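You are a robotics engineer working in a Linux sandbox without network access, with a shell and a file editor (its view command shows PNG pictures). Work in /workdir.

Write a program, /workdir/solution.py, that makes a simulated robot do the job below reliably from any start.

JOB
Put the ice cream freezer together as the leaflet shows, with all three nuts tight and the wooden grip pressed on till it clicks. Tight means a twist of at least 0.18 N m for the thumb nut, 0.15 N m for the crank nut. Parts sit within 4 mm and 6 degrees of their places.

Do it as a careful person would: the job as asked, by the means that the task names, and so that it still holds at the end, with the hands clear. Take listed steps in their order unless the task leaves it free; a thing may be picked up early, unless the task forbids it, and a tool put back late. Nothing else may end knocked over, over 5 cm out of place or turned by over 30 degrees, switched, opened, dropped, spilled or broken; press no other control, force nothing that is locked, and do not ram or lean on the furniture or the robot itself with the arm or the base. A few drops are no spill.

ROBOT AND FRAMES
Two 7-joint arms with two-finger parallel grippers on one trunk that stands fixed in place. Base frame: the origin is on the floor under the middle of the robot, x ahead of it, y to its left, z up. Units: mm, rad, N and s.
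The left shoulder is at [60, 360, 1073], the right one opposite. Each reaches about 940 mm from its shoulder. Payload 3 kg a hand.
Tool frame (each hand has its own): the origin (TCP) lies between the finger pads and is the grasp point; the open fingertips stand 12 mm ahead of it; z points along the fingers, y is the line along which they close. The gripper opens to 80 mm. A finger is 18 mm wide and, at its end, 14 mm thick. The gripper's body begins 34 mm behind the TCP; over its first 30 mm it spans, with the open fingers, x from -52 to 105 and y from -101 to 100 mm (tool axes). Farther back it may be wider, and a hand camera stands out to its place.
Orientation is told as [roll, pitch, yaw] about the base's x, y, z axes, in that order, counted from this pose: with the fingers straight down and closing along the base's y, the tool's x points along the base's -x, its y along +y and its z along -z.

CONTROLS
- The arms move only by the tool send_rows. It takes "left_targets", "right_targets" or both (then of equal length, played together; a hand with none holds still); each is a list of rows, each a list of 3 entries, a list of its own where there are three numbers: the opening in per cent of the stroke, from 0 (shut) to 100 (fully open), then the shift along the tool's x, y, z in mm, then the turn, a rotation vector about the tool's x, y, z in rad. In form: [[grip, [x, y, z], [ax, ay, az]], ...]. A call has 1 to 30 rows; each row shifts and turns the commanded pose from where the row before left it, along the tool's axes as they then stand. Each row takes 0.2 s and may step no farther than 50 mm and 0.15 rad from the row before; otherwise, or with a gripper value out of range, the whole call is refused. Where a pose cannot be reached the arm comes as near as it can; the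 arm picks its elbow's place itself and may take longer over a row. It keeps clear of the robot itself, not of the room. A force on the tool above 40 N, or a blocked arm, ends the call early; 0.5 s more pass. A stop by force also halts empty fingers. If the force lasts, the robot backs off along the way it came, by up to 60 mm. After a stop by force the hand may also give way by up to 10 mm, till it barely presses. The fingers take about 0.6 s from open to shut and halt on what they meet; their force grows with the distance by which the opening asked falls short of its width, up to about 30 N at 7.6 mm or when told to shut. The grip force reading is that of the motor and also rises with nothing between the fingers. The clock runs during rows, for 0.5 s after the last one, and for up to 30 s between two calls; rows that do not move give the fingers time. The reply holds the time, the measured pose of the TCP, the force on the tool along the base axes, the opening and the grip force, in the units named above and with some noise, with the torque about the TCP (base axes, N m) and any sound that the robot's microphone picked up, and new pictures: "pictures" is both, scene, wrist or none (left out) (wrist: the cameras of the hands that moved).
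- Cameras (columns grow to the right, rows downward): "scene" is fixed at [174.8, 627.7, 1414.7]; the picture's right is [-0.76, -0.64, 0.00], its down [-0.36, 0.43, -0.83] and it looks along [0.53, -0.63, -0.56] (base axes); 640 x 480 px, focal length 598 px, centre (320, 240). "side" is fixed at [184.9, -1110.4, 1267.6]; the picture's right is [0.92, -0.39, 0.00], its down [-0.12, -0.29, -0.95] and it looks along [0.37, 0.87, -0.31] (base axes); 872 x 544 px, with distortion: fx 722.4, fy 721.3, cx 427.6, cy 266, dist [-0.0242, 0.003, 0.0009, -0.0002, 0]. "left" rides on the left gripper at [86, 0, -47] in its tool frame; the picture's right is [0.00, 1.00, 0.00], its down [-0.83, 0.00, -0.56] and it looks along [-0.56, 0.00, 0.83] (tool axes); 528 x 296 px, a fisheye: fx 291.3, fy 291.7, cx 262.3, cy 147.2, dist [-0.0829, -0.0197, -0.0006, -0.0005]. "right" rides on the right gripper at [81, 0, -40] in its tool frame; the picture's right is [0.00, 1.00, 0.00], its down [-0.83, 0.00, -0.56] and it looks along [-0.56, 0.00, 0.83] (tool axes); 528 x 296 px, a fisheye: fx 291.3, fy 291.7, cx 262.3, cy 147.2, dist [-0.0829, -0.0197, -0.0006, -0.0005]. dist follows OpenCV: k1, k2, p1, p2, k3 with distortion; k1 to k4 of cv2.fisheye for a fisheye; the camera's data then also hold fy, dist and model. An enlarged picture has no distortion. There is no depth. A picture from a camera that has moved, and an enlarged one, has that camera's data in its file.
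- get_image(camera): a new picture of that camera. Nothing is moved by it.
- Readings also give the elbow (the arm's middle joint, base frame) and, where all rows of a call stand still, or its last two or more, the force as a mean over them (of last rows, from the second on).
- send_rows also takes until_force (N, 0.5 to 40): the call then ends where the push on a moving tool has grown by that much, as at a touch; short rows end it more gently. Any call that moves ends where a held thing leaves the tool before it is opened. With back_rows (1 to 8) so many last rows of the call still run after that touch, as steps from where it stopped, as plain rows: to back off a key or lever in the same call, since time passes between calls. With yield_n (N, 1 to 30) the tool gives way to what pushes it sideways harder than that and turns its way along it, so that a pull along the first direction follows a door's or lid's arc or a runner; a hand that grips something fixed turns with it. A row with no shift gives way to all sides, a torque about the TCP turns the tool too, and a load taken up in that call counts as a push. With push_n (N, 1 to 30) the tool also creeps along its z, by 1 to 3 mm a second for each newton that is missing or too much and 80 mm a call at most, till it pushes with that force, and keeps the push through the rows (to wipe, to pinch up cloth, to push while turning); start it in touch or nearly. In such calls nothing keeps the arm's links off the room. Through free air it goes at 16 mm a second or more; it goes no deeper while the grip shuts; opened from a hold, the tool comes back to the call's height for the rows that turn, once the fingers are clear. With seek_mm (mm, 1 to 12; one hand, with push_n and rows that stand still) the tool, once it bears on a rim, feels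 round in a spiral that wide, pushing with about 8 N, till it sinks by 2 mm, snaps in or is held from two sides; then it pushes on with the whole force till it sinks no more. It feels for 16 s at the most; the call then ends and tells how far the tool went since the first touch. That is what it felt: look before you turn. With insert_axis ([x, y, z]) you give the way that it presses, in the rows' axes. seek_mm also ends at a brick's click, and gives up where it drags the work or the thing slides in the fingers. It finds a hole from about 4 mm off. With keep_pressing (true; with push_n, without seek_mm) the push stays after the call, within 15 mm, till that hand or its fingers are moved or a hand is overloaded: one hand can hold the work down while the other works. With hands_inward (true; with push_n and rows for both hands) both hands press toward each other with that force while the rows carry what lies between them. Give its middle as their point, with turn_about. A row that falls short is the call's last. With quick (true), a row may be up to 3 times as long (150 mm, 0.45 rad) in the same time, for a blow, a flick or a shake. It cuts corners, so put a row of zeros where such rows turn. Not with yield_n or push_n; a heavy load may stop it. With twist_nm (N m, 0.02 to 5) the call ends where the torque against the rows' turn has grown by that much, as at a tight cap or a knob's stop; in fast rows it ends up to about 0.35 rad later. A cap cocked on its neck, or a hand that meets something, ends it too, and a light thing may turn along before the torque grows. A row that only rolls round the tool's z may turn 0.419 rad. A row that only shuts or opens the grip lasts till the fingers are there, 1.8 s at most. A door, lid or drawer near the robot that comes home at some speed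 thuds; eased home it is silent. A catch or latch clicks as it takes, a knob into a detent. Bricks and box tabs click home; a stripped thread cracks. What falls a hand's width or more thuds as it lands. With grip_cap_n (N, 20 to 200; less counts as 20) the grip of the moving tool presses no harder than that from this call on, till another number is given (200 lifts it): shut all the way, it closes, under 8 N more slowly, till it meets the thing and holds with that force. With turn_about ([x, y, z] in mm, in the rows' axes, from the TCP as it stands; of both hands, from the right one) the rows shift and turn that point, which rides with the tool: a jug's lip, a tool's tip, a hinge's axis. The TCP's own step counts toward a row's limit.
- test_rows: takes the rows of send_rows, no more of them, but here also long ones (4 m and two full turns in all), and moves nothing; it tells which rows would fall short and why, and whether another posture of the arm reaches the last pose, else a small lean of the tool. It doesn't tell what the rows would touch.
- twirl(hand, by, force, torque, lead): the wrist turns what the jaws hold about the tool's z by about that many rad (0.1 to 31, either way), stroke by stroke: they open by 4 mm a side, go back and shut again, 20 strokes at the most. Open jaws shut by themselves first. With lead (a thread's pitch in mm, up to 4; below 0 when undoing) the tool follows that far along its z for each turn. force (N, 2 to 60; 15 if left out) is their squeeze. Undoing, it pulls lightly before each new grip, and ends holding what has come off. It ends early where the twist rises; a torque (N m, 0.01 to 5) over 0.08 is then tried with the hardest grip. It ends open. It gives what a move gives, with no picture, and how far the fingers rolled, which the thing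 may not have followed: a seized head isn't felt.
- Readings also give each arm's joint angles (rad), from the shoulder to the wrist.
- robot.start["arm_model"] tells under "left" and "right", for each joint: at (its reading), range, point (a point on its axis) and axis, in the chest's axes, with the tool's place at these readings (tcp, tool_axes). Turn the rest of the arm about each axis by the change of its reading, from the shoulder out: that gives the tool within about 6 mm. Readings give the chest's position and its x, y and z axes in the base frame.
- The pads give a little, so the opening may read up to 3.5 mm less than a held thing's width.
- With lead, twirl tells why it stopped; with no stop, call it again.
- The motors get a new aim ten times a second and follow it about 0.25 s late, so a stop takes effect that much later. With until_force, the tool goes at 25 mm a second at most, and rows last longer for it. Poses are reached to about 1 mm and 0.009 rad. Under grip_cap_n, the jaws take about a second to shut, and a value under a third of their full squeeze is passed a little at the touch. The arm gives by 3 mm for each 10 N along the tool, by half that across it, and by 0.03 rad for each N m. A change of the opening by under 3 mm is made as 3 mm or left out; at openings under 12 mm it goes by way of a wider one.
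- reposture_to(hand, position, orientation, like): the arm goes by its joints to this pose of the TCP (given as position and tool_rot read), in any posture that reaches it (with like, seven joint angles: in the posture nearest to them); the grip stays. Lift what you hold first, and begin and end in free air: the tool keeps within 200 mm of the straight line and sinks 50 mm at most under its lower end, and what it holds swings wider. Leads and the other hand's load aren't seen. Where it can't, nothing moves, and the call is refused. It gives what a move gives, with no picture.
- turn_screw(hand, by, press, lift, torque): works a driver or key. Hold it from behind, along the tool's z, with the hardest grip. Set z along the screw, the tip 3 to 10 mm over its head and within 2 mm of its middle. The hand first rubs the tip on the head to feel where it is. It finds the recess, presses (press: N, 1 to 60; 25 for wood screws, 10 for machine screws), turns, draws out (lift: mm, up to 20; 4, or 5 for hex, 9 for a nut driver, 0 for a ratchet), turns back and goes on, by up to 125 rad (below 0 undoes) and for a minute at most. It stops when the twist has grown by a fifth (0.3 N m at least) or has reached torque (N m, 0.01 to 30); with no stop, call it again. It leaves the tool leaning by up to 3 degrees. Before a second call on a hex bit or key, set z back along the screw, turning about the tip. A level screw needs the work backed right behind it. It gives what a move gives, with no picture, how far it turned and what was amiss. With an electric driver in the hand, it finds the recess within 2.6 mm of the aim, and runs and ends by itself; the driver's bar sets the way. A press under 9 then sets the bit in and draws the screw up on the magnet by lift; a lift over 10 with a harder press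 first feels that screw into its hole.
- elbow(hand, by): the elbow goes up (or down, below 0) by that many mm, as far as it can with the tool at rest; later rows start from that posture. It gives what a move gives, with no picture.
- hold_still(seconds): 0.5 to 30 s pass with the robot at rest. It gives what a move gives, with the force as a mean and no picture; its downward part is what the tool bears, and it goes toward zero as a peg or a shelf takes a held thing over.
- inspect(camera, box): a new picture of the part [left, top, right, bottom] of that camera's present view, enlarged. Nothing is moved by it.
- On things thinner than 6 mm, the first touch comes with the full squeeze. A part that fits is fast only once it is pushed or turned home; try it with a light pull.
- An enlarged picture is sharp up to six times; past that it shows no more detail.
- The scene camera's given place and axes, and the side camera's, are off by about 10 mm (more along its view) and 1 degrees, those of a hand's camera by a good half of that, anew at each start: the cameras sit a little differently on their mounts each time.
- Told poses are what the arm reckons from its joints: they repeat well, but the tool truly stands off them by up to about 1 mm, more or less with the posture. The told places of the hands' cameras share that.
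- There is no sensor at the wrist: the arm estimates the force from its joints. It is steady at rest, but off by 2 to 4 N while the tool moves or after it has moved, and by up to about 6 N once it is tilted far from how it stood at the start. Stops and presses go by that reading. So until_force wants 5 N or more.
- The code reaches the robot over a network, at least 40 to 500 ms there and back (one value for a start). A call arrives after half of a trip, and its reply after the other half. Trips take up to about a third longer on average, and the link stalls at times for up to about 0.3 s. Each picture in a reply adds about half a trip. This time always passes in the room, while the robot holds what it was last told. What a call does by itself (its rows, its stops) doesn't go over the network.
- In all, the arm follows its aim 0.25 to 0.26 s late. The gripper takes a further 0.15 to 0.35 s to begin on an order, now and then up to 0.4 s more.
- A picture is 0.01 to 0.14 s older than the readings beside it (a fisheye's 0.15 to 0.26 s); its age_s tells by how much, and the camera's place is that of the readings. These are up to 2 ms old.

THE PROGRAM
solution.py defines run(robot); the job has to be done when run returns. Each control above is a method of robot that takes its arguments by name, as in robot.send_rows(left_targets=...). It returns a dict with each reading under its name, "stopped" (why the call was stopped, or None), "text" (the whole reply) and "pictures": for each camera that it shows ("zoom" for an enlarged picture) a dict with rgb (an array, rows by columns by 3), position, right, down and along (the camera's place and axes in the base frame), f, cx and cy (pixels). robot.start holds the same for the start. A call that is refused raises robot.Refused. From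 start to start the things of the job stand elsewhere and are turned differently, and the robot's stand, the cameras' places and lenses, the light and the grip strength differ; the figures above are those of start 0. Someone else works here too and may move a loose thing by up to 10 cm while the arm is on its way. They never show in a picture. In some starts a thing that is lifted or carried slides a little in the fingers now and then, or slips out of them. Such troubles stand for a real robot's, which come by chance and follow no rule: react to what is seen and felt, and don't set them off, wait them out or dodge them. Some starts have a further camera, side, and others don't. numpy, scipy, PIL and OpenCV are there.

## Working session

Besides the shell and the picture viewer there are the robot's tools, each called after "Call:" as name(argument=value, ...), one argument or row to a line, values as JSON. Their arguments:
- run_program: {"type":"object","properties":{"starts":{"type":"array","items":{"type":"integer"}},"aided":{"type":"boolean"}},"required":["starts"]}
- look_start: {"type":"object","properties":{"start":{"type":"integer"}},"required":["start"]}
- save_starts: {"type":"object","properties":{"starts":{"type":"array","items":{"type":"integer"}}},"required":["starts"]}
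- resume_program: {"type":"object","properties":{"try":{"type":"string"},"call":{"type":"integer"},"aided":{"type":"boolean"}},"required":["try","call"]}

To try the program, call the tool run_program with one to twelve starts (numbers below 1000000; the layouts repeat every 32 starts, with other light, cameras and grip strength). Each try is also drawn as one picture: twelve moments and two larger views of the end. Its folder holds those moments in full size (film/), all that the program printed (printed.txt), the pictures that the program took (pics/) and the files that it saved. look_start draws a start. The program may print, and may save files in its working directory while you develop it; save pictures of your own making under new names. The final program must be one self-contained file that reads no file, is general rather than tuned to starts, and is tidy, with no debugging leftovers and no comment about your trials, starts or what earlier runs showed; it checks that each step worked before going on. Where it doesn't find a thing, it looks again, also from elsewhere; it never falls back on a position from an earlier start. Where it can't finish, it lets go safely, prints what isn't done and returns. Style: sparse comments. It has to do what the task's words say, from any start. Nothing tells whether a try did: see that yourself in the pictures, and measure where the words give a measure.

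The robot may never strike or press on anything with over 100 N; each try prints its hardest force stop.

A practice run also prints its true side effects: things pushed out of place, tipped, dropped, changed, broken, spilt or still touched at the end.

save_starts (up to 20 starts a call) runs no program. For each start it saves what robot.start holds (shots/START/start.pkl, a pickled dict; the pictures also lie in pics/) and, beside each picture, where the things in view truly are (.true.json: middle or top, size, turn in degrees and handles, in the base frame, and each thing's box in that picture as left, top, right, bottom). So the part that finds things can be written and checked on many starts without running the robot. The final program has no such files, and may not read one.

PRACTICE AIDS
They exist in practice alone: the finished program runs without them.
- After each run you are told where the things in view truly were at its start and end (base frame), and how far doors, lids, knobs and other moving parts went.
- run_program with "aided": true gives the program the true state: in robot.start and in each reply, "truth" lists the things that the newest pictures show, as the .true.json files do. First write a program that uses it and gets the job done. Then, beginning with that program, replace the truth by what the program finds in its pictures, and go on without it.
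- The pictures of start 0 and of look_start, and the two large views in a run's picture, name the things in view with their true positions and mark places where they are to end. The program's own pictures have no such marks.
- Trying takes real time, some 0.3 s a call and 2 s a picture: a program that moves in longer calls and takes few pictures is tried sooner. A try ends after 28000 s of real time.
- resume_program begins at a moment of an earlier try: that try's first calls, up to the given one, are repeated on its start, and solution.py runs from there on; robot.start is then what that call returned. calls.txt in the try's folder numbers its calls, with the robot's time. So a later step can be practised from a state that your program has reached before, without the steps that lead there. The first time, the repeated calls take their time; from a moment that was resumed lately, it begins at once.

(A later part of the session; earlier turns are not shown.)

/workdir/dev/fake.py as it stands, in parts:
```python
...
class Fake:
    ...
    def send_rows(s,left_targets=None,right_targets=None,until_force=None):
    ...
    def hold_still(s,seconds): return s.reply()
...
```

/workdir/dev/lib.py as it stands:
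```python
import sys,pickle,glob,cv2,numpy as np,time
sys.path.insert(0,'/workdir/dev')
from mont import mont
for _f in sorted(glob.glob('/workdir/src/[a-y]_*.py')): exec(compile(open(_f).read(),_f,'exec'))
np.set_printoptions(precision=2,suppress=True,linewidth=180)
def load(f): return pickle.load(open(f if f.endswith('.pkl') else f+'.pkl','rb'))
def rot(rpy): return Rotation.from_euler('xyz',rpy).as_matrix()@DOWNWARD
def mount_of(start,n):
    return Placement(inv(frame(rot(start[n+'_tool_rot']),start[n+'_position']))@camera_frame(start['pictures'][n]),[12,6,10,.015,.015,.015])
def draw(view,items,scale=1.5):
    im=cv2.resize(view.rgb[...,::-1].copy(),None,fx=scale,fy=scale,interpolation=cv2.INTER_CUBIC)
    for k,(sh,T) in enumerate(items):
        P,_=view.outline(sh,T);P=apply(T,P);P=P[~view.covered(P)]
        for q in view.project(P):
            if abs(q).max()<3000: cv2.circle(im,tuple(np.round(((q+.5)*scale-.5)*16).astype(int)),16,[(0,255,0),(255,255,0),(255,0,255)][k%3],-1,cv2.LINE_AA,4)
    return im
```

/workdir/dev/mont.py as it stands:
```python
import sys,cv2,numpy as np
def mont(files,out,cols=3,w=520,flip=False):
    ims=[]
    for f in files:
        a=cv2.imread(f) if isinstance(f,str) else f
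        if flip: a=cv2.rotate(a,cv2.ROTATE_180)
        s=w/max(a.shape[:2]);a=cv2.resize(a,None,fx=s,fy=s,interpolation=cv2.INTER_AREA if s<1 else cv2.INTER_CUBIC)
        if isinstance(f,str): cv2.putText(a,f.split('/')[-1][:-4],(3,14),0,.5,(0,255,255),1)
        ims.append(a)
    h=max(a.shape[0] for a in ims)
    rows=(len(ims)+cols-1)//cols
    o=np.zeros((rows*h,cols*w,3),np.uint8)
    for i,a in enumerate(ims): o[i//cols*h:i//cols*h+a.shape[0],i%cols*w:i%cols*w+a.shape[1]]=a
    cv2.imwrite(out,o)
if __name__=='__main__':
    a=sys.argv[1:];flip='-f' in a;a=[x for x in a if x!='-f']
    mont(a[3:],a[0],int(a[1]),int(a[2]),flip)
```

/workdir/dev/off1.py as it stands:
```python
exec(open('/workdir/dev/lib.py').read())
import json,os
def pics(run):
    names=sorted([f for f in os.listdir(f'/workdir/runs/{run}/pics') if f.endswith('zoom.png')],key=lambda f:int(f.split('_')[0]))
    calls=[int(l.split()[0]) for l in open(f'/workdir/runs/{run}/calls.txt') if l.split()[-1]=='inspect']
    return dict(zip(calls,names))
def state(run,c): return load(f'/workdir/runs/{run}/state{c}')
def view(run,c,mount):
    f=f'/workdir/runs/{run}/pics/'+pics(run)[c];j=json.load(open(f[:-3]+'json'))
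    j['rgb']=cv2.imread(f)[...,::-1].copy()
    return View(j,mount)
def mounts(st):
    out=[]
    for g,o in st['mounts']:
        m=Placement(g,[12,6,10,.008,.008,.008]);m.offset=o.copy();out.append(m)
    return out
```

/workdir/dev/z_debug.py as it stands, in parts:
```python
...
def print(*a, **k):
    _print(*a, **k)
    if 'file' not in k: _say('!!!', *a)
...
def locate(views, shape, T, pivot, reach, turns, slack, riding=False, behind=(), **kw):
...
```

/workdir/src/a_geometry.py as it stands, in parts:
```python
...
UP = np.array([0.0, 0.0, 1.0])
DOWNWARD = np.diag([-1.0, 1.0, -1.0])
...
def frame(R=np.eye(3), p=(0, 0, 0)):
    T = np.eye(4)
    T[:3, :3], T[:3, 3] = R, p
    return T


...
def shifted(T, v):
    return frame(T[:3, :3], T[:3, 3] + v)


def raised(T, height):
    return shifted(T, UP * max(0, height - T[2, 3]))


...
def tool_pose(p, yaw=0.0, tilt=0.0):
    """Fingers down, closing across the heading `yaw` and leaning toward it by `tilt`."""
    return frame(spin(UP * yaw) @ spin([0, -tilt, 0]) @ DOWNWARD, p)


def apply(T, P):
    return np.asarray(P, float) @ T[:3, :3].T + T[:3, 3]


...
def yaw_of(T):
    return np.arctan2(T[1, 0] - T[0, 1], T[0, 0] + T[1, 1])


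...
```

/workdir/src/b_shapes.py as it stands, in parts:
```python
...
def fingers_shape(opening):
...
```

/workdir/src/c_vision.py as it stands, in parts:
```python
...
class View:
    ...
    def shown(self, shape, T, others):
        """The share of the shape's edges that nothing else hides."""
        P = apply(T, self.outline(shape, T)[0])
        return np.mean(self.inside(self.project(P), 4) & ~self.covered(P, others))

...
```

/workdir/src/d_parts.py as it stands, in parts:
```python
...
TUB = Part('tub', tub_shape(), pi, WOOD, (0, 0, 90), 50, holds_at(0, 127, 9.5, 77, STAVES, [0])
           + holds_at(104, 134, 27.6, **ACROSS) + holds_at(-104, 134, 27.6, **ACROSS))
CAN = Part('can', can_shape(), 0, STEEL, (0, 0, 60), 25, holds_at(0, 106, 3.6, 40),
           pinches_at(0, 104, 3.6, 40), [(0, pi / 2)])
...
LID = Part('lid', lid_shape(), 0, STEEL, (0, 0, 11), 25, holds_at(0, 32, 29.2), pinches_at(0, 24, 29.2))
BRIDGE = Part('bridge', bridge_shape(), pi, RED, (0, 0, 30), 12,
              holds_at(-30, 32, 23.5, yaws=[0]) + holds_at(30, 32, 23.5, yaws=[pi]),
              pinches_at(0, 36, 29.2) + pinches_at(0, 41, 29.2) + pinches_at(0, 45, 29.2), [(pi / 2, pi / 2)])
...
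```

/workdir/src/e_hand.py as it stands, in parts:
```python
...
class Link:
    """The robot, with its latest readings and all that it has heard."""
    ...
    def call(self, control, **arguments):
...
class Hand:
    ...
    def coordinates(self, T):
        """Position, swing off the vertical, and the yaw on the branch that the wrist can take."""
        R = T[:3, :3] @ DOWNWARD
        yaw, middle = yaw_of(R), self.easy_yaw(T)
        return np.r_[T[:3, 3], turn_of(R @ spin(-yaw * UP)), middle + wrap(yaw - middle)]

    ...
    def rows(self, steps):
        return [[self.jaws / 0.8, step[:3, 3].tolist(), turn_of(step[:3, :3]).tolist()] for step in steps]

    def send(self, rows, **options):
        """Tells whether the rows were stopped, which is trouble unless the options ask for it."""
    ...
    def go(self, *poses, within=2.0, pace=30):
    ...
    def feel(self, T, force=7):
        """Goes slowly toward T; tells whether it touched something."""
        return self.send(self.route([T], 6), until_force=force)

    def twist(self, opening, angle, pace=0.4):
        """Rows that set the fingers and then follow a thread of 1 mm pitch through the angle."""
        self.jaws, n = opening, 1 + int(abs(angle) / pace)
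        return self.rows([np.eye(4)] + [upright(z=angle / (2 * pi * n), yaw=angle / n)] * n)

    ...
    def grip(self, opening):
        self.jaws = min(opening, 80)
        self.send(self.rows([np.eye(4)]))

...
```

```bash
cd /workdir; ls runs/030_start43/state*; grep -E "^[0-9]+ c[0-9]+ (left|right) \[" runs/030_start43/log.txt; cat > /tmp/a.py <<'E'
exec(open('/workdir/dev/off1.py').read())
import sys
run='030_start43';st=state(run,452);ms=mounts(st);P=pics(run)
T=st['things'][0][0];print(T[:3,3],np.degrees(yaw_of(T)))
beh=[(s,st['things'][k][0]) for s,k in ((BRIDGE.shape,1),(LID.shape,2),(CAN.shape,3))]
ims=[]
for c in [c for c in P if 470<c<515]:
    v=view(run,c,ms[0])
    piv=apply(T,(-102,0,150))
    if v.shown(TUB.shape,T,[])<0.01: continue
    R,a=locate([v],TUB.shape,T,piv,(4,4,0),np.zeros((1,3)),(6,6,.01,.002,.002,0.002),behind=beh)
    R2,a2=locate([v],TUB.shape,T,piv,(4,4,2),np.zeros((1,3)),(6,6,5,.002,.002,0.05),behind=beh)
    print(c,v.tool[:3,3],round(np.degrees(yaw_of(v.tool@frame(DOWNWARD)))),'stud',apply(R,(-102,0,160)),round(a,2),apply(R2,(-102,0,160)),round(a2,2),np.degrees(yaw_of(R2)).round(2))
    if c in (477,480): ims.append(draw(v,[(TUB.shape,R2)],1.6))
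v=view(run,1,ms[0]);ims.append(draw(v,[(fingers_shape(80)[1],v.tool)],1.6))
cs=[c for c in P if c<30];print(cs)
v=view(run,cs[3],ms[0]);ims.append(draw(v,[(fingers_shape(80)[1],v.tool)],1.6))
for k,i in enumerate(ims): cv2.imwrite(f'/tmp/i{k}.png',i)
mont('/tmp/m.png',2,800,[f'/tmp/i{k}.png' for k in range(len(ims))]) if 0 else os.system('python3 /workdir/dev/mont.py /tmp/m.png 2 800 '+' '.join(f'/tmp/i{k}.png' for k in range(len(ims))))
E
python3 /tmp/a.py
```

```text
runs/030_start43/state0.pkl
runs/030_start43/state202.pkl
runs/030_start43/state241.pkl
runs/030_start43/state279.pkl
runs/030_start43/state29.pkl
runs/030_start43/state323.pkl
runs/030_start43/state363.pkl
runs/030_start43/state403.pkl
runs/030_start43/state452.pkl
runs/030_start43/state675.pkl
runs/030_start43/state721.pkl
runs/030_start43/state765.pkl
runs/030_start43/state804.pkl
59 c29 left [-7.12  0.33  7.51 -0.37 -0.23  0.62]
59 c29 right [ 0.46 -4.27  0.48  0.92  1.52 -0.34]
[698.81 -17.78 740.12] -72.06193790487782
475 [700.34  86.55 931.  ] -74 stud [669.62  78.22 900.05] 0.52 [670.09  81.3  901.86] 0.73 -73.47
476 [700.34  86.55 931.01] -74 stud [671.12  79.04 900.05] 0.65 [671.44  79.36 900.32] 0.96 -73.56
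479 [642.26  70.03 931.18] -73 stud [667.88  76.5  900.05] 0.59 [670.86  80.33 901.63] 0.69 -73.42
480 [642.26  70.03 931.18] -73 stud [671.3   78.9  900.05] 0.71 [671.31  78.78 899.92] 0.89 -73.41
490 [700.83  86.71 930.84] -73 stud [669.93  77.9  900.05] 0.56 [670.96  80.95 901.74] 0.67 -73.67
491 [700.83  86.71 930.74] -73 stud [671.85  78.79 900.05] 0.73 [672.12  79.41 900.47] 0.96 -73.77
494 [643.85  69.98 930.17] -73 stud [668.15  76.69 900.05] 0.63 [671.05  79.3  900.94] 0.67 -73.52
495 [643.85  69.98 930.17] -73 stud [672.04  79.19 900.05] 0.71 [672.05  78.94 899.77] 0.89 -73.7
505 [701.9   86.88 931.29] -74 stud [669.64  78.16 900.05] 0.59 [670.4   81.23 901.72] 0.65 -73.61
506 [701.9   86.87 931.29] -74 stud [671.95  79.08 900.05] 0.65 [672.14  79.49 900.43] 0.93 -73.82
509 [644.16  69.74 930.24] -73 stud [668.48  76.33 900.05] 0.63 [671.06  78.62 900.8 ] 0.64 -73.44
510 [644.16  69.74 930.24] -73 stud [672.42  78.92 900.05] 0.7 [672.44  78.71 899.79] 0.87 -73.76
[1, 2, 7, 8, 11, 12, 16, 20, 25, 29]
```

View /tmp/m.png

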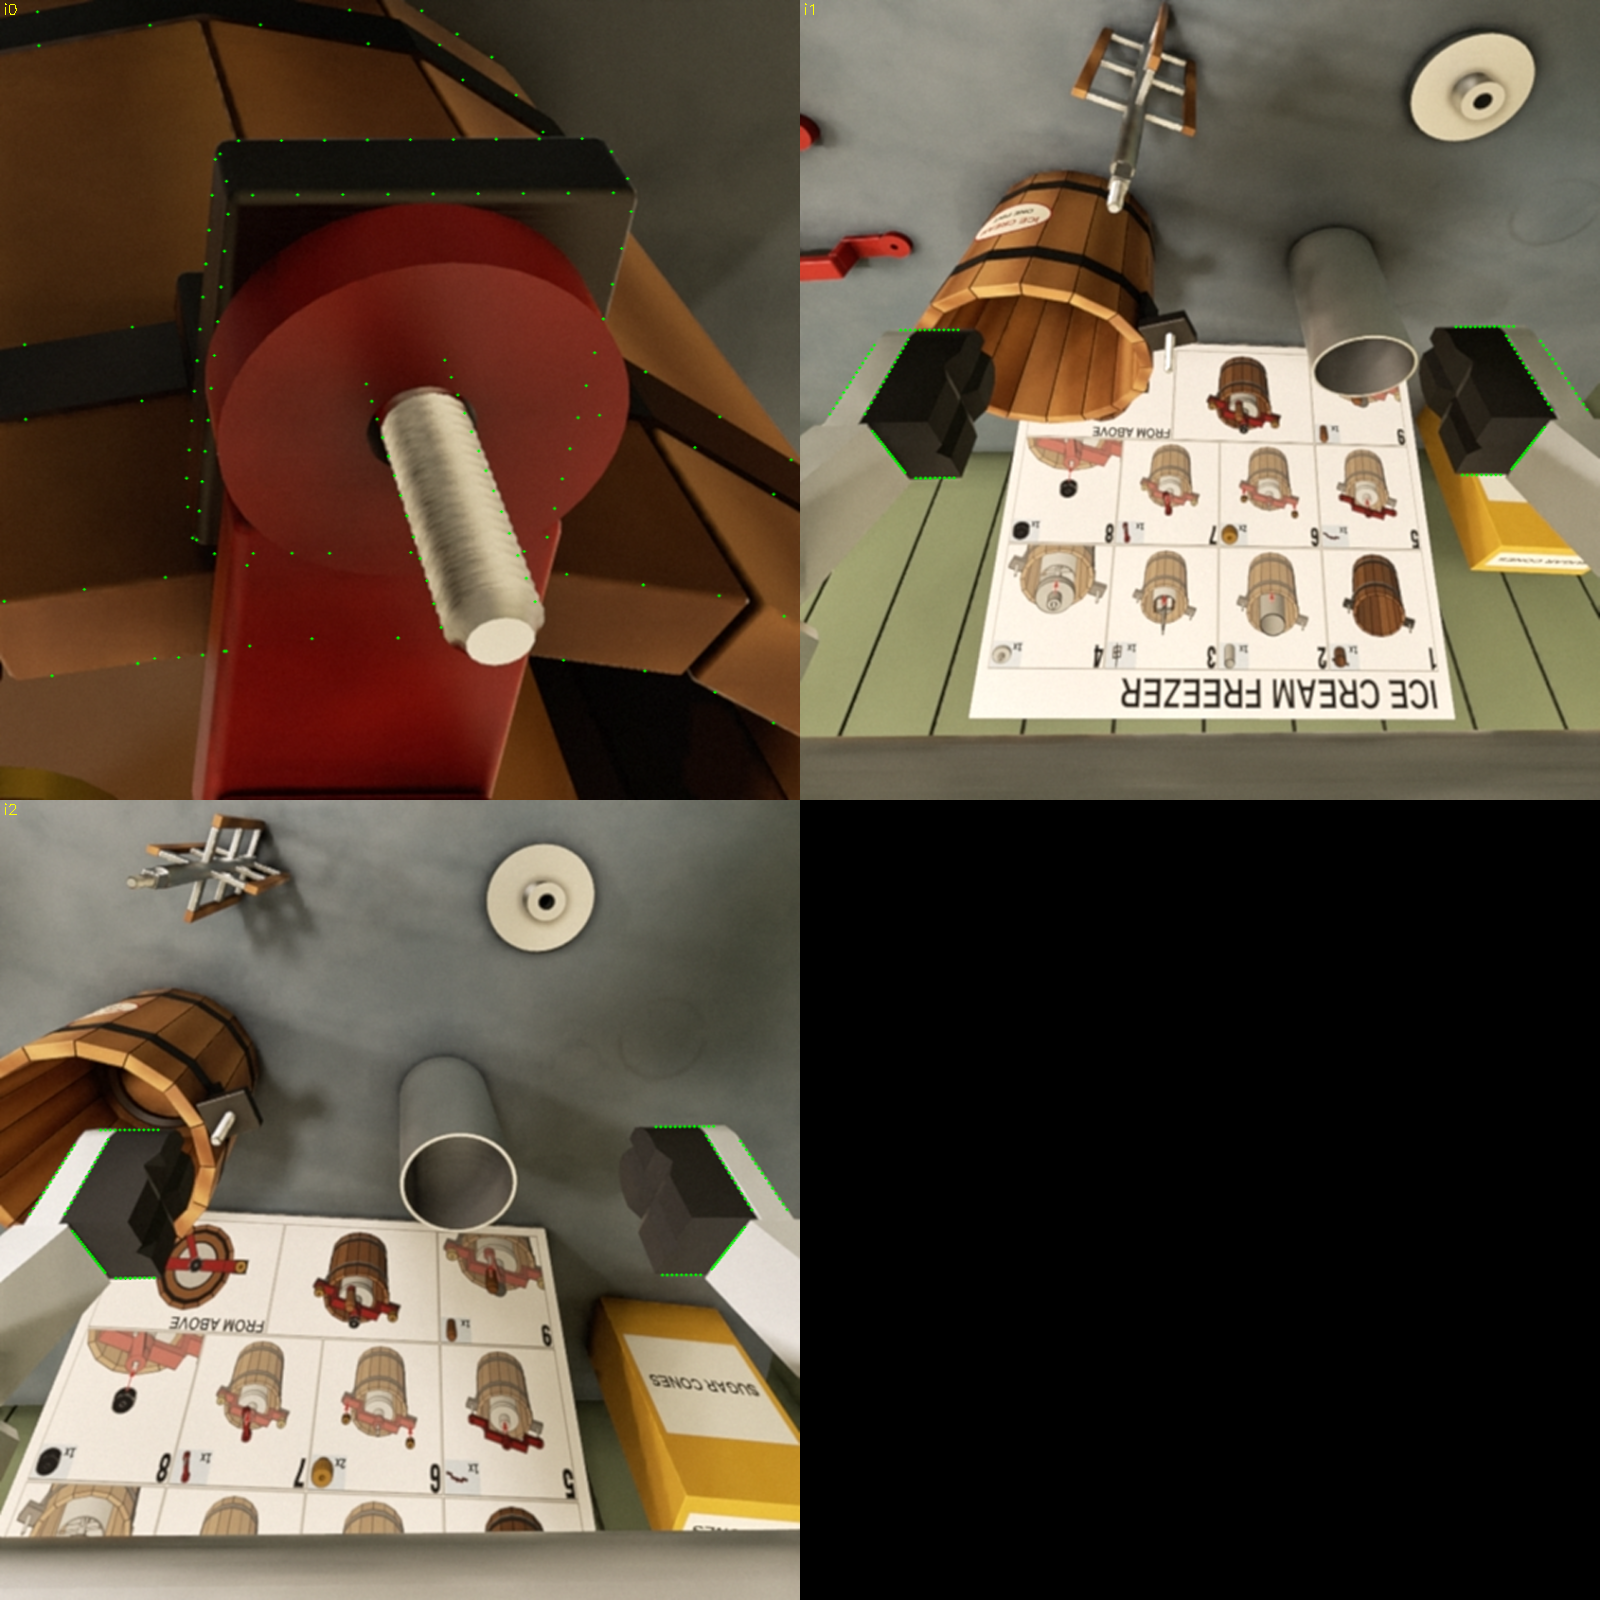

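```bash
cd /workdir; for s in 37 35 42 40; do echo == $s; grep -v "TEXT\|   fit\|  feel\|in hand\|  held\|confirmed" runs/030_start$s/log.txt | cut -c1-150 | sed -n '14,200p' | awk '/!!!/{n++} n<4' | tail -22; done
```

```text
== 37
58 c29 ===== drawing the tub within reach 20:47:18 54
99 c33 take right crank arm [728.0 -153.1 740.0 y-106.2 l0.0] tool [705.6 -229.9 773.0 y58.8 l0.0]
131 c48 set down [703.7 -197.6 740.0 y-46.2 l0.0]
140 c52 take right thumb nut [607.0 -178.9 740.0 y0.0 l0.0] tool [607.0 -178.9 755.0 y60.0 l0.0]
166 c65    STOP stopped in row 8 (right hand): the held thing left the tool; the commanded pose is now the measured one
166 c65 !!! While drawing the tub within reach: the thumb nut slipped out of the fingers.
178 c73 search thumb nut [1102.3 463.1 752.9 y-66.9 l90.0] 0.94
193 c80 !!! While drawing the tub within reach: the left hand falls short of its aim.
211 c94 !!! While drawing the tub within reach: the left hand falls short of its aim.
== 35
65 c29 ===== drawing the tub within reach 20:46:43 54
108 c34 take left dasher [630.2 144.3 740.0 y-50.6 l0.0] tool [630.2 144.2 892.0 y-65.6 l0.0]
141 c51 set down [625.0 210.0 740.0 y-20.6 l0.0]
155 c58 take right bridge [856.6 -277.2 740.0 y100.5 l0.0] tool [855.2 -277.9 790.8 y25.5 l15.0]
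171 c64 !!! While drawing the tub within reach: the bridge is not where it was expected.
187 c72 search bridge LOST 0.98
202 c76 search bridge [913.9 -253.5 740.0 y93.2 l0.0] 0.98
230 c85 !!! While drawing the tub within reach: the left hand falls short of its aim.
235 c90 !!! While drawing the tub within reach: the left hand falls short of its aim.
== 42
63 c29 ===== drawing the tub within reach 20:45:42 52
105 c33 take right bridge [870.2 -278.7 740.0 y-89.0 l0.0] tool [868.7 -279.1 790.8 y16.0 l15.0]
121 c39 !!! While drawing the tub within reach: the bridge is not where it was expected.
135 c47 search bridge LOST 1.0
150 c51 search bridge [938.2 -322.1 740.0 y91.7 l0.0] 1.0
173 c57 !!! While drawing the tub within reach: the left hand falls short of its aim.
178 c62 !!! While drawing the tub within reach: the left hand falls short of its aim.
== 40
188 c75 take right thumb nut [580.5 -84.4 739.9 y0.0 l0.0] tool [580.5 -84.4 754.9 y75.0 l0.0]
210 c81 !!! While drawing the tub within reach: the thumb nut is not where it was expected.
224 c89 search thumb nut [541.2 519.2 752.9 y-160.7 l90.0] 1.0
232 c92 take left tub [785.9 15.8 740.4 y-101.6 l0.0] tool [708.9 16.3 867.4 y-90.4 l0.0]
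266 c111 search tub [687.8 9.0 740.1 y-85.0 l0.0] 0.96
266 c111 dragged True site [690.0 10.0 740.0 y-84.3 l0.0] tub [687.8 9.0 740.1 y-85.0 l0.0]
266 c111 ===== mounting the can 20:51:52 92
273 c114 take left can [852.6 233.9 740.0 y0.0 l0.0] tool [812.6 233.9 846.0 y-90.0 l0.0]
328 c152 ===== mounting the dasher 20:53:33 102
336 c155 take left dasher [617.0 234.8 740.0 y10.4 l0.0] tool [616.9 234.8 892.0 y-64.6 l0.0]
389 c191 ===== mounting the lid 20:54:57 107
396 c194 search thumb nut [1103.4 439.9 752.9 y-67.0 l90.0] 0.94
396 c194 take left lid [817.9 400.8 740.1 y-0.0 l0.0] tool [817.9 400.7 772.1 y-45.0 l17.2]
452 c230 ===== mounting the bridge 20:56:41 120
463 c234 take right bridge [789.6 -300.4 740.0 y-82.9 l0.0] tool [793.3 -330.2 772.0 y97.1 l0.0]
514 c271 ===== mounting the thumb nut 20:58:00 126
522 c274 take right thumb nut [576.6 -205.1 740.0 y0.0 l0.0] tool [576.6 -205.1 755.0 y90.0 l0.0]
598 c337 ===== tightening the thumb nut 20:59:56 136
745 c376   bears 0.19 True [698.7 -89.9 906.1 y115.4 l0.2]
766 c383 ===== mounting the thumb nut 21:04:58 137
780 c390 !!! While mounting the thumb nut: the left hand falls short of its aim.
797 c404 !!! While mounting the thumb nut: the left hand falls short of its aim.
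```

```bash
cd /workdir; for s in 21 36 33; do echo == $s; grep -B7 -A1 "slipped" runs/030_start$s/log.txt | grep -v "   fit.*shift \[.*XX" | cut -c1-150 | grep -v "   fit"; done; cat /tmp/drop1.txt | grep '!' | cut -c1-420
```

```text
== 21
57 c29 ===== drawing the tub within reach 20:45:12 52
98 c33 take right thumb nut [612.4 -50.5 740.0 y0.0 l0.0] tool [610.8 -52.2 758.0 y45.0 l22.5]
122 c44   feel free [610.6 -52.2 758.2 y45.1 l22.4] off [ 0.19 -0.74  0.64] F [ 0.5 -0.1  0.2] o 41.0
124 c46   held 25.0 [-0.9 -0.3  0.2] [0.1 0.1 0.4 y-0.1 l0.2]
127 c47    STOP stopped in row 11 (right hand): the held thing left the tool; the commanded pose is now the measured one
127 c47 !!! While drawing the tub within reach: the thumb nut slipped out of the fingers.
138 c54 search thumb nut [608.6 -251.9 740.0 y-0.0 l0.0] 1.0
--
367 c206 take right bridge [828.1 -290.7 740.2 y90.3 l0.0] tool [828.3 -320.7 772.2 y90.3 l0.0]
384 c215   feel free [827.4 -320.0 773.0 y90.5 l0.0] off [0.2  0.59 0.25] F [ 0.6 -1.3  1.3] o 39.4
387 c218   held 23.8 [ 0.6 -1.   0.2] [0.1 -0.2 -0.4 y-0.1 l0.4]
389 c219    HEARD thud
389 c219    STOP stopped in row 9 (right hand): the held thing left the tool; the commanded pose is now the measured one
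389 c219 !!! While mounting the bridge: the bridge slipped out of the fingers.
401 c226 search bridge [823.9 -290.3 740.0 y87.6 l0.0] 1.0
--
430 c235 take right bridge [822.7 -289.7 740.0 y87.6 l0.0] tool [821.5 -319.7 772.0 y87.6 l0.0]
462 c245   feel free [821.9 -320.6 772.7 y87.9 l0.4] off [ 0.46 -0.15  0.08] F [ 0.6  0.4 -0.6] o 40.0
465 c248   held 23.8 [1.1 0.3 0.4] [0.0 0.0 -0.0 y0.1 l0.3]
467 c249    HEARD thud
467 c249    STOP stopped in row 10 (right hand): the held thing left the tool; the commanded pose is now the measured one
467 c249 !!! While mounting the bridge: the bridge slipped out of the fingers.
478 c256 search bridge [826.2 -292.8 740.0 y86.8 l0.0] 1.0
--
507 c265 studied bridge [825.2 -291.7 739.8 y86.7 l0.0]
507 c265 take right bridge [825.2 -291.7 739.8 y86.7 l0.0] tool [823.4 -321.7 771.8 y86.7 l0.0]
539 c274   feel free [823.3 -322.5 772.8 y86.7 l0.5] off [-0.03 -0.05  0.05] F [-1.2 -1.5  0. ] o 40.0
541 c276   held 23.8 [ 0.5 -1.   2.1] [-0.0 0.1 -0.5 y0.1 l0.1]
543 c277    STOP stopped in row 6 (right hand): the held thing left the tool; the commanded pose is now the measured one
543 c277 !!! While mounting the bridge: the bridge slipped out of the fingers.
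555 c284 search bridge [834.9 -305.4 740.0 y-91.4 l0.0] 1.0
== 36
406 c204 take right bridge [856.7 -295.7 740.0 y63.5 l0.0] tool [843.4 -322.6 772.0 y63.5 l0.0]
425 c215   feel free [843.4 -323.1 773.1 y63.7 l0.3] off [ 0.26 -0.29 -0.55] F [-0.6 -0.2  1.7] o 40.0
430 c220   held 23.8 [ 0.6  0.2 -0.2] [0.1 0.2 -0.5 y-0.1 l0.4]
434 c221    HEARD thud
434 c221    STOP stopped in row 14 (right hand): the held thing left the tool; the commanded pose is now the measured one
434 c221 !!! While mounting the bridge: the bridge slipped out of the fingers.
447 c229 search bridge LOST 1.0
== 33
385 c176 take left lid [822.0 370.0 740.0 y-0.0 l0.0] tool [822.0 370.0 772.0 y-45.0 l0.0]
407 c185   feel free [823.0 372.2 772.6 y-44.9 l0.2] off [ 0.61 -0.5   0.1 ] F [-0.6  0.1  2.7] o 44.8
410 c187   held 28.9 [0.5 0.4 2.3] [0.3 -0.1 -0.1 y0.4 l0.3]
414 c188    HEARD thud
414 c188    STOP stopped in row 18 (left hand): the held thing left the tool; the commanded pose is now the measured one
414 c188 !!! While mounting the lid: the lid slipped out of the fingers.
426 c195 search lid [745.9 106.1 740.0 y0.0 l0.0] 0.98
110 57s rows 2657 carry 220 l:tub; r:crank arm up12 d7; r:crank arm up12 d0; r:crank arm up12 d0; r:crank arm up12 d0; !While mounting the bridge: the bridge cannot be moved.; r:crank arm up12 d0; r:crank arm up12 d0; r:crank arm up12 d0; r:crank arm up12 d0; !While mounting the bridge: the bridge cannot be moved.; r:crank arm up12 d0; r:crank arm up12 d0; r:crank arm up12 d0; r:crank arm up12 d0; !While mounting the
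121 56s rows 2363 carry 75 r:thumb nut up12 d88; l:tub; DROP can lean90 d160 at [759. 179.]; l:tub; l:dasher up12 d32; l:dasher up12 d0; l:dasher up12 d0; !While mounting the can: the can cannot be moved.; l:tub; l:tub; l:dasher up12 d0; l:dasher up12 d0; l:dasher up12 d0; !While mounting the can: the can cannot be moved.; l:tub; l:tub; l:dasher up12 d0; l:dasher up12 d0; l:dasher up12 d0; !While mounting the can: th
137 46s rows 2506 carry 96 l:thumb nut up117 d94; r:thumb nut up12 d31; l:tub; DROP can lean90 d219 at [872. 220.]; l:tub; l:dasher up12 d22; l:dasher up12 d0; l:dasher up12 d0; !While mounting the can: the can cannot be moved.; l:tub; l:tub; l:dasher up12 d0; l:dasher up12 d0; l:dasher up12 d0; !While mounting the can: the can cannot be moved.; l:tub; l:tub; l:dasher up12 d0; l:dasher up12 d0; l:dasher up12 d0; !Whi
142 58s rows 2657 carry 220 l:tub; r:crank arm up12 d7; r:crank arm up12 d0; r:crank arm up12 d0; r:crank arm up12 d0; !While mounting the bridge: the bridge cannot be moved.; r:crank arm up12 d0; r:crank arm up12 d0; r:crank arm up12 d0; r:crank arm up12 d0; !While mounting the bridge: the bridge cannot be moved.; r:crank arm up12 d0; r:crank arm up12 d0; r:crank arm up12 d0; r:crank arm up12 d0; !While mounting the
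143 45s rows 3912 carry 392 r:bridge(30) up72 d144 lean0 tilt30; r:crank arm up12 d48; r:thumb nut up42 d179; l:tub; DROP crank arm lean0 d119 at [ 685. -125.]; l:tub[ear]; r:crank arm up12 d84; l:tub[ear]; r:crank arm up12 d30; r:crank arm up12 d0; r:crank arm up12 d0; r:crank arm up12 d0; !While mounting the crank arm: there is no way to mount the crank arm.; r:crank arm up12 d0; r:crank arm up12 d0; r:crank arm up
149 56s rows 1667 carry 105 r:thumb nut(22) up42 d190 lean0 tilt22; r:tub; DROP can lean90 d228 at [750. 236.]; l:dasher up12 d45; l:dasher up12 d0; l:dasher up12 d0; l:dasher up12 d0; !While mounting the can: the can cannot be moved.; l:dasher up12 d0; l:dasher up12 d0; l:dasher up12 d0; l:dasher up12 d0; !While mounting the can: the can cannot be moved.; l:dasher up12 d0; l:dasher up12 d0; l:dasher up12 d0; l:dashe
```

```bash
cd /workdir; cat > solution.py <<'E'
import numpy as np
def run(robot):
    def show(tag,r):
        x=[l for l in r['text'].split('\n') if not l.startswith(('left_','right_','chest','clock')) and l.strip()]
        print(tag,round(r['clock'],1),r['left_position'],r['left_contact_force'],r['left_opening'],x)
    def move(d,n=3,**k):
        return robot.send_rows(left_targets=[[0,[v/n for v in d],[0,0,0]]]*n,**k)
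    show('start',robot.hold_still(seconds=0.5))
    def seek(mm=2.5):
        r=robot.send_rows(left_targets=[[0,[0,0,0],[0,0,0]]]*2,push_n=8,seek_mm=mm);show('seek',r);return r
    r=seek()
    for d in ((2,0),(-2,0),(0,2),(0,-2),(1,1),(-1,0),(0.7,0),(0,0.7)):
        z=r['left_position'][2]
        move((0,0,z-919),6);move((d[0],d[1],0))
        r=move((0,0,19),6,until_force=7);show(f'feel {d}',r)
        if r['left_position'][2]>908: r=seek()
    print(r['left_elbow'],r['left_joint angles'])
E
```

```text
(no output)
```

Call:
resume_program(
  try="030_start43",
  call=486,
)

```text
start 43: the program ran to its end; ended at 1013 s after 30 calls; force stops 0; side effects: ic nut0 is still touched; picture: runs/031_start43/film.png
truly, at the start (base frame, mm): freezer tub middle [825.0, 23.0, 820.0], turned -72.0 degrees; cream can middle [860.0, 269.0, 799.0], turned -82.0 degrees; dasher middle [642.0, 105.0, 831.0], turned -112.0 degrees; can lid middle [673.0, 346.0, 754.0], turned -98.0 degrees; bridge middle [843.0, -250.0, 761.0], turned -86.0 degrees; crank arm middle [712.0, -219.0, 759.0], turned -84.0 degrees; thumb nut middle [578.0, -165.0, 748.0], turned -29.0 degrees; thumb nut middle [653.0, -224.0, 748.0], turned 8.0 degrees; crank nut middle [622.0, -286.0, 748.0], turned -35.0 degrees; wooden grip middle [776.0, -380.0, 762.0], turned -32.0 degrees
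truly, at the end (base frame, mm): freezer tub middle [677.0, -10.0, 820.0], turned -84.0 degrees; cream can middle [678.0, -11.0, 819.0], turned -76.0 degrees; dasher middle [676.0, -11.0, 854.0], turned -144.0 degrees; can lid middle [677.0, -11.0, 884.0], turned -91.0 degrees; bridge middle [676.0, -10.0, 896.0], turned -84.0 degrees; crank arm middle [656.0, -407.0, 759.0], turned -55.0 degrees; thumb nut middle [666.0, 91.0, 896.0], turned -28.0 degrees; thumb nut middle [688.0, -111.0, 890.0], turned 10.0 degrees; crank nut middle [622.0, -286.0, 748.0], turned -35.0 degrees; wooden grip middle [776.0, -380.0, 762.0], turned -32.0 degrees; leaflet middle [1090.0, 157.0, 873.0], turned -94.0 degrees
']
feel (0, 2) 965.1 [673.1, 86.1, 914.2] [-1.2, -1.7, -1.1] 25.2 ["left joints allow a turn about the tool's z of: [3.316, -2.967]", "stopped in row 4 (left hand): the force on the tool changed by as much as was asked; the commanded pose now lies on the row's line, as far along as the tool got"]
seek 968.8 [671.1, 86.9, 902.0] [-0.7, -1.4, 1.4] 25.2 ["left joints allow a turn about the tool's z of: [3.316, -3.316]", 'the left tool went since the first touch: [-1.8, 0.8, -12.3]', 'stopped in row 2 (left hand): it sank and bears again, or is held from two sides; the commanded pose is now the measured one']
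feel (0, -2) 973.8 [669.0, 86.9, 901.8] [0.3, -0.3, -0.3] 25.2 ["left joints allow a turn about the tool's z of: [3.316, -3.316]", "stopped in row 6 (left hand): the force on the tool changed by as much as was asked; the commanded pose now lies on the row's line, as far along as the tool got"]
feel (1, 1) 978.3 [669.4, 86.6, 913.1] [-0.5, -0.2, -0.7] 25.2 ["left joints allow a turn about the tool's z of: [3.316, -2.967]", "stopped in row 4 (left hand): the force on the tool changed by as much as was asked; the commanded pose now lies on the row's line, as far along as the tool got"]
seek 981.2 [668.6, 86.6, 901.7] [0.2, 0.0, 0.9] 25.2 ["left joints allow a turn about the tool's z of: [3.316, -3.316]", 'the left tool went since the first touch: [-0.7, 0.2, -11.0]', 'stopped in row 2 (left hand): it sank and bears again, or is held from two sides; the commanded pose is now the measured one']
feel (-1, 0) 985.7 [668.4, 86.1, 912.0] [1.0, 0.5, -0.8] 25.2 ["left joints allow a turn about the tool's z of: [3.316, -2.967]", "stopped in row 5 (left hand): the force on the tool changed by as much as was asked; the commanded pose now lies on the row's line, as far along as the tool got"]
seek 1003.5 [665.8, 84.9, 900.2] [0.3, -6.4, 7.1] 24.8 ["left joints allow a turn about the tool's z of: [3.316, -3.491]", 'the left tool went since the first touch: [-3.4, -1.8, -1.7]']
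feel (0.7, 0) 1008.5 [666.1, 90.6, 900.4] [1.1, 2.0, -1.0] 24.8 ["left joints allow a turn about the tool's z of: [3.316, -3.491]", "stopped in row 6 (left hand): the force on the tool changed by as much as was asked; the commanded pose now lies on the row's line, as far along as the tool got"]
feel (0, 0.7) 1013.3 [666.3, 90.5, 900.6] [-1.2, 1.4, 0.7] 24.8 ["left joints allow a turn about the tool's z of: [3.316, -3.491]"]
[294.1, 311.0, 1296.1] [0.079, 0.579, 0.386, 1.749, -0.274, 0.867, -0.693]
```

```bash
cd /workdir; sed -E "s/\"left joints allow[^\"]*\",? ?//" runs/031_start43/printed.txt | cut -c1-250
```

```text
start 929.3 [671.5, 78.4, 913.9] [0.0, 0.6, 0.0] 25.2 []
seek 947.3 [670.1, 80.9, 901.9] [-3.0, -6.1, 7.7] 25.2 ['the left tool went since the first touch: [-1.0, 2.0, -1.2]']
feel (2, 0) 952.2 [670.1, 85.2, 902.0] [1.3, -2.2, -1.1] 25.2 ["stopped in row 6 (left hand): the force on the tool changed by as much as was asked; the commanded pose now lies on the row's line, as far along as the tool got"]
feel (-2, 0) 956.6 [670.9, 84.4, 913.9] [0.7, -0.3, -0.5] 25.2 ["stopped in row 4 (left hand): the force on the tool changed by as much as was asked; the commanded pose now lies on the row's line, as far along as the tool got"]
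seek 960.8 [670.7, 85.8, 901.9] [1.2, -1.9, -0.7] 25.2 ['the left tool went since the first touch: [0.0, 1.2, -11.8]', 'stopped in row 2 (left hand): it sank and bears again, or is held from two sides; the commanded pose is now the measured one']
feel (0, 2) 965.1 [673.1, 86.1, 914.2] [-1.2, -1.7, -1.1] 25.2 ["stopped in row 4 (left hand): the force on the tool changed by as much as was asked; the commanded pose now lies on the row's line, as far along as the tool got"]
seek 968.8 [671.1, 86.9, 902.0] [-0.7, -1.4, 1.4] 25.2 ['the left tool went since the first touch: [-1.8, 0.8, -12.3]', 'stopped in row 2 (left hand): it sank and bears again, or is held from two sides; the commanded pose is now the measured one']
feel (0, -2) 973.8 [669.0, 86.9, 901.8] [0.3, -0.3, -0.3] 25.2 ["stopped in row 6 (left hand): the force on the tool changed by as much as was asked; the commanded pose now lies on the row's line, as far along as the tool got"]
feel (1, 1) 978.3 [669.4, 86.6, 913.1] [-0.5, -0.2, -0.7] 25.2 ["stopped in row 4 (left hand): the force on the tool changed by as much as was asked; the commanded pose now lies on the row's line, as far along as the tool got"]
seek 981.2 [668.6, 86.6, 901.7] [0.2, 0.0, 0.9] 25.2 ['the left tool went since the first touch: [-0.7, 0.2, -11.0]', 'stopped in row 2 (left hand): it sank and bears again, or is held from two sides; the commanded pose is now the measured one']
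feel (-1, 0) 985.7 [668.4, 86.1, 912.0] [1.0, 0.5, -0.8] 25.2 ["stopped in row 5 (left hand): the force on the tool changed by as much as was asked; the commanded pose now lies on the row's line, as far along as the tool got"]
seek 1003.5 [665.8, 84.9, 900.2] [0.3, -6.4, 7.1] 24.8 ['the left tool went since the first touch: [-3.4, -1.8, -1.7]']
feel (0.7, 0) 1008.5 [666.1, 90.6, 900.4] [1.1, 2.0, -1.0] 24.8 ["stopped in row 6 (left hand): the force on the tool changed by as much as was asked; the commanded pose now lies on the row's line, as far along as the tool got"]
feel (0, 0.7) 1013.3 [666.3, 90.5, 900.6] [-1.2, 1.4, 0.7] 24.8 []
[294.1, 311.0, 1296.1] [0.079, 0.579, 0.386, 1.749, -0.274, 0.867, -0.693]
```

```bash
cd /workdir; cat src/[a-f]_*.py > solution.py; cat >> solution.py <<'E'

def run(robot):
    link=Link(robot)
    robot.start['pictures']={n:dict(position=[0,0,0],right=[1,0,0],down=[0,1,0],along=[0,0,1]) for n in ('left','right')}
    link.readings.update(robot.hold_still(seconds=0.5)); link.readings['pictures']=robot.start['pictures']
    h=Hand(link,'left'); h.jaws=0
    def show(tag):
        r=link.readings
        x=[l[:110] for l in r['text'].split('\n') if not l.startswith(('left_','right_','chest','clock','left joints')) and l.strip()]
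        print(tag,round(r['clock'],1),r['left_position'],r['left_contact_force'],'E',r['left_elbow'],r['left_joint angles'],x)
    T0=h.T
    h.send(h.rows([np.eye(4)]*2),push_n=8,insert_axis=(T0[:3,:3].T@-UP).tolist());show('push')
    T0=shifted(h.T,UP*(919-h.T[2,3]))
    for d in ((0.9,0),(-0.9,0),(0,0.9),(0,-0.9),(1.4,0),(0,1.4)):
        h.go(raised(h.T,919),pace=10);h.go(shifted(T0,(*d,0)),within=0.35)
        h.feel(shifted(T0,(*d,-20)));show(f'feel {d}')
        if h.T[2,3]>906:
            h.send(h.rows([np.eye(4)]*2),push_n=8,insert_axis=(T0[:3,:3].T@-UP).tolist());show('   push')
    h.grip(40);h.go(raised(h.T,1020))
    T=tool_pose((698,-20,1000),np.radians(-90));h.go(T);show('above')
    for k in range(24):
        h.send(h.twist(38,h.coordinates(h.T)[6]-h.coordinates(T)[6])+h.twist(38,1.6))
        if k%6==0: show(f'stroke {k}')
    show('done')
    try:
        link.call('elbow',hand='left',by=200);show('elbow')
        link.call('elbow',hand='left',by=200);show('elbow')
    except Trouble as t: print(t)
    for y in (150,300,400,460):
        a=y/460;h.go(tool_pose((698-158*a,y,1080),np.radians(-180*(1-a))),within=8);show(f'park {y}')
    try:
        link.call('elbow',hand='left',by=200);show('elbow')
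    except Trouble as t: print(t)
E
```

```text
(no output)
```

Call:
resume_program(
  try="030_start43",
  call=486,
)

```text
start 43: the program ran to its end; ended at 1055 s after 76 calls; force stops 0; side effects: none; picture: runs/032_start43/film.png
truly, at the start (base frame, mm): freezer tub middle [825.0, 23.0, 820.0], turned -72.0 degrees; cream can middle [860.0, 269.0, 799.0], turned -82.0 degrees; dasher middle [642.0, 105.0, 831.0], turned -112.0 degrees; can lid middle [673.0, 346.0, 754.0], turned -98.0 degrees; bridge middle [843.0, -250.0, 761.0], turned -86.0 degrees; crank arm middle [712.0, -219.0, 759.0], turned -84.0 degrees; thumb nut middle [578.0, -165.0, 748.0], turned -29.0 degrees; thumb nut middle [653.0, -224.0, 748.0], turned 8.0 degrees; crank nut middle [622.0, -286.0, 748.0], turned -35.0 degrees; wooden grip middle [776.0, -380.0, 762.0], turned -32.0 degrees
truly, at the end (base frame, mm): freezer tub middle [699.0, -18.0, 820.0], turned -74.0 degrees; cream can middle [700.0, -19.0, 819.0], turned -66.0 degrees; dasher middle [699.0, -19.0, 854.0], turned -134.0 degrees; can lid middle [700.0, -20.0, 884.0], turned -81.0 degrees; bridge middle [699.0, -18.0, 896.0], turned -74.0 degrees; crank arm middle [656.0, -407.0, 759.0], turned -55.0 degrees; thumb nut middle [671.0, 79.0, 896.0], turned -12.0 degrees; thumb nut middle [728.0, -116.0, 890.0], turned 20.0 degrees; crank nut middle [622.0, -286.0, 748.0], turned -35.0 degrees; wooden grip middle [776.0, -380.0, 762.0], turned -32.0 degrees
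[0.072, 0.595, 0.417, 1.693, -0.284, 0.918, -0.684] ['stopped in row 3 (left hand): the force on the tool changed by as much as was asked; the commanded pose now li']
   push 961.1 [672.4, 78.8, 914.0] [-4.4, 1.3, 9.4] E [297.0, 308.9, 1292.0] [0.073, 0.595, 0.415, 1.693, -0.286, 0.915, -0.682] []
feel (0, 1.4) 967.9 [670.8, 79.6, 903.1] [-0.3, -0.4, -0.9] E [299.0, 308.1, 1289.1] [0.08, 0.607, 0.407, 1.698, -0.295, 0.902, -0.675] ['stopped in row 4 (left hand): the force on the tool changed by as much as was asked; the commanded pose now li']
above 971.9 [697.4, -20.6, 1000.0] [-0.8, -0.7, -0.6] E [313.0, 263.1, 1255.9] [0.229, 0.744, 0.466, 1.225, -0.328, 1.244, -0.88] []
stroke 0 974.3 [697.6, -20.8, 999.0] [-0.3, -1.1, -0.4] E [326.9, 281.9, 1245.0] [0.093, 0.812, 0.695, 1.215, -0.508, 1.283, -2.403] []
stroke 6 992.0 [697.4, -20.6, 999.0] [0.0, -0.5, -1.0] E [325.8, 282.0, 1245.1] [0.093, 0.808, 0.695, 1.218, -0.51, 1.281, -2.398] []
stroke 12 1010.0 [697.7, -20.3, 999.7] [-0.1, -1.1, 0.1] E [327.0, 283.0, 1244.9] [0.089, 0.813, 0.703, 1.213, -0.515, 1.288, -2.395] []
stroke 18 1027.3 [697.7, -20.6, 999.4] [-1.1, 0.8, -0.4] E [326.1, 282.9, 1245.9] [0.091, 0.806, 0.695, 1.222, -0.51, 1.278, -2.395] []
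done 1041.9 [697.7, -21.1, 998.4] [-0.7, -1.0, -0.4] E [328.9, 284.1, 1243.0] [0.08, 0.822, 0.723, 1.211, -0.534, 1.292, -2.389] []
elbow 1043.2 [697.4, -20.6, 998.6] [-0.4, -1.4, -0.7] E [307.0, 255.0, 1257.8] [0.291, 0.726, 0.368, 1.23, -0.262, 1.229, -2.501] ['left hand out of reach, approached as far as the arm can: row 1']
elbow 1044.1 [697.6, -20.6, 998.5] [-0.4, -1.3, -0.7] E [307.0, 255.0, 1257.8] [0.291, 0.726, 0.368, 1.23, -0.264, 1.23, -2.499] ['left hand out of reach, approached as far as the arm can: row 1']
park 150 1047.1 [647.4, 151.0, 1080.0] [0.4, -0.6, -1.5] E [205.0, 321.9, 1363.0] [0.129, 0.227, 0.234, 1.758, -0.056, 1.161, -1.744] []
park 300 1050.1 [594.0, 299.2, 1079.9] [0.5, -0.8, -0.8] E [131.0, 350.9, 1391.8] [0.021, -0.037, 0.093, 2.087, 0.002, 1.089, -0.977] []
park 400 1052.3 [561.1, 399.9, 1079.9] [0.6, -0.4, -0.9] E [97.0, 363.0, 1396.9] [-0.091, -0.141, 0.009, 2.21, 0.007, 1.072, -0.49] []
park 460 1053.9 [539.7, 460.3, 1080.3] [0.6, -1.2, -0.2] E [86.0, 366.9, 1398.0] [-0.169, -0.175, -0.035, 2.241, -0.009, 1.08, -0.206] []
elbow 1054.8 [539.9, 460.0, 1080.3] [0.7, -1.2, -0.3] E [86.0, 366.9, 1398.0] [-0.169, -0.173, -0.035, 2.241, -0.009, 1.08, -0.208] ['left hand out of reach, approached as far as the arm can: row 1']
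```

```bash
cd /workdir; cut -c1-260 runs/032_start43/printed.txt
```

```text
push 930.3 [671.1, 78.3, 908.9] [-0.6, 0.8, 0.1] E [298.1, 309.0, 1291.0] [0.07, 0.6, 0.421, 1.698, -0.298, 0.908, -0.674] []
feel (0.9, 0) 934.2 [671.7, 78.2, 914.0] [-0.8, 0.0, -0.4] E [297.1, 309.9, 1292.0] [0.07, 0.595, 0.421, 1.693, -0.295, 0.918, -0.677] ['stopped in row 3 (left hand): the force on the tool changed by as much as was asked; the commanded pose now li']
   push 935.2 [671.7, 78.2, 913.9] [-4.3, 1.9, 8.8] E [297.1, 309.9, 1292.0] [0.07, 0.595, 0.421, 1.695, -0.295, 0.916, -0.677] []
feel (-0.9, 0) 940.9 [670.3, 78.7, 903.0] [0.3, 0.2, -0.1] E [299.1, 309.2, 1289.2] [0.073, 0.607, 0.414, 1.705, -0.3, 0.895, -0.674] ['stopped in row 4 (left hand): the force on the tool changed by as much as was asked; the commanded pose now li']
feel (0, 0.9) 946.9 [671.0, 79.0, 903.1] [-0.2, -0.7, 0.1] E [298.9, 309.9, 1289.1] [0.072, 0.607, 0.415, 1.703, -0.295, 0.892, -0.679] ['stopped in row 4 (left hand): the force on the tool changed by as much as was asked; the commanded pose now li']
feel (0, -0.9) 952.3 [671.8, 77.7, 914.9] [0.0, -0.6, -1.7] E [295.9, 309.9, 1292.9] [0.07, 0.593, 0.419, 1.695, -0.284, 0.916, -0.682] ['stopped in row 3 (left hand): the force on the tool changed by as much as was asked; the commanded pose now li']
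   push 953.3 [671.9, 77.6, 914.8] [-3.2, 1.3, 7.5] E [295.9, 309.0, 1292.9] [0.072, 0.593, 0.419, 1.695, -0.286, 0.915, -0.681] []
feel (1.4, 0) 960.1 [672.4, 78.8, 914.1] [-0.6, -1.0, -1.4] E [296.0, 310.0, 1293.0] [0.072, 0.595, 0.417, 1.693, -0.284, 0.918, -0.684] ['stopped in row 3 (left hand): the force on the tool changed by as much as was asked; the commanded pose now li']
   push 961.1 [672.4, 78.8, 914.0] [-4.4, 1.3, 9.4] E [297.0, 308.9, 1292.0] [0.073, 0.595, 0.415, 1.693, -0.286, 0.915, -0.682] []
feel (0, 1.4) 967.9 [670.8, 79.6, 903.1] [-0.3, -0.4, -0.9] E [299.0, 308.1, 1289.1] [0.08, 0.607, 0.407, 1.698, -0.295, 0.902, -0.675] ['stopped in row 4 (left hand): the force on the tool changed by as much as was asked; the commanded pose now li']
above 971.9 [697.4, -20.6, 1000.0] [-0.8, -0.7, -0.6] E [313.0, 263.1, 1255.9] [0.229, 0.744, 0.466, 1.225, -0.328, 1.244, -0.88] []
stroke 0 974.3 [697.6, -20.8, 999.0] [-0.3, -1.1, -0.4] E [326.9, 281.9, 1245.0] [0.093, 0.812, 0.695, 1.215, -0.508, 1.283, -2.403] []
stroke 6 992.0 [697.4, -20.6, 999.0] [0.0, -0.5, -1.0] E [325.8, 282.0, 1245.1] [0.093, 0.808, 0.695, 1.218, -0.51, 1.281, -2.398] []
stroke 12 1010.0 [697.7, -20.3, 999.7] [-0.1, -1.1, 0.1] E [327.0, 283.0, 1244.9] [0.089, 0.813, 0.703, 1.213, -0.515, 1.288, -2.395] []
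stroke 18 1027.3 [697.7, -20.6, 999.4] [-1.1, 0.8, -0.4] E [326.1, 282.9, 1245.9] [0.091, 0.806, 0.695, 1.222, -0.51, 1.278, -2.395] []
done 1041.9 [697.7, -21.1, 998.4] [-0.7, -1.0, -0.4] E [328.9, 284.1, 1243.0] [0.08, 0.822, 0.723, 1.211, -0.534, 1.292, -2.389] []
elbow 1043.2 [697.4, -20.6, 998.6] [-0.4, -1.4, -0.7] E [307.0, 255.0, 1257.8] [0.291, 0.726, 0.368, 1.23, -0.262, 1.229, -2.501] ['left hand out of reach, approached as far as the arm can: row 1']
elbow 1044.1 [697.6, -20.6, 998.5] [-0.4, -1.3, -0.7] E [307.0, 255.0, 1257.8] [0.291, 0.726, 0.368, 1.23, -0.264, 1.23, -2.499] ['left hand out of reach, approached as far as the arm can: row 1']
park 150 1047.1 [647.4, 151.0, 1080.0] [0.4, -0.6, -1.5] E [205.0, 321.9, 1363.0] [0.129, 0.227, 0.234, 1.758, -0.056, 1.161, -1.744] []
park 300 1050.1 [594.0, 299.2, 1079.9] [0.5, -0.8, -0.8] E [131.0, 350.9, 1391.8] [0.021, -0.037, 0.093, 2.087, 0.002, 1.089, -0.977] []
park 400 1052.3 [561.1, 399.9, 1079.9] [0.6, -0.4, -0.9] E [97.0, 363.0, 1396.9] [-0.091, -0.141, 0.009, 2.21, 0.007, 1.072, -0.49] []
park 460 1053.9 [539.7, 460.3, 1080.3] [0.6, -1.2, -0.2] E [86.0, 366.9, 1398.0] [-0.169, -0.175, -0.035, 2.241, -0.009, 1.08, -0.206] []
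elbow 1054.8 [539.9, 460.0, 1080.3] [0.7, -1.2, -0.3] E [86.0, 366.9, 1398.0] [-0.169, -0.173, -0.035, 2.241, -0.009, 1.08, -0.208] ['left hand out of reach, approached as far as the arm can: row 1']
```

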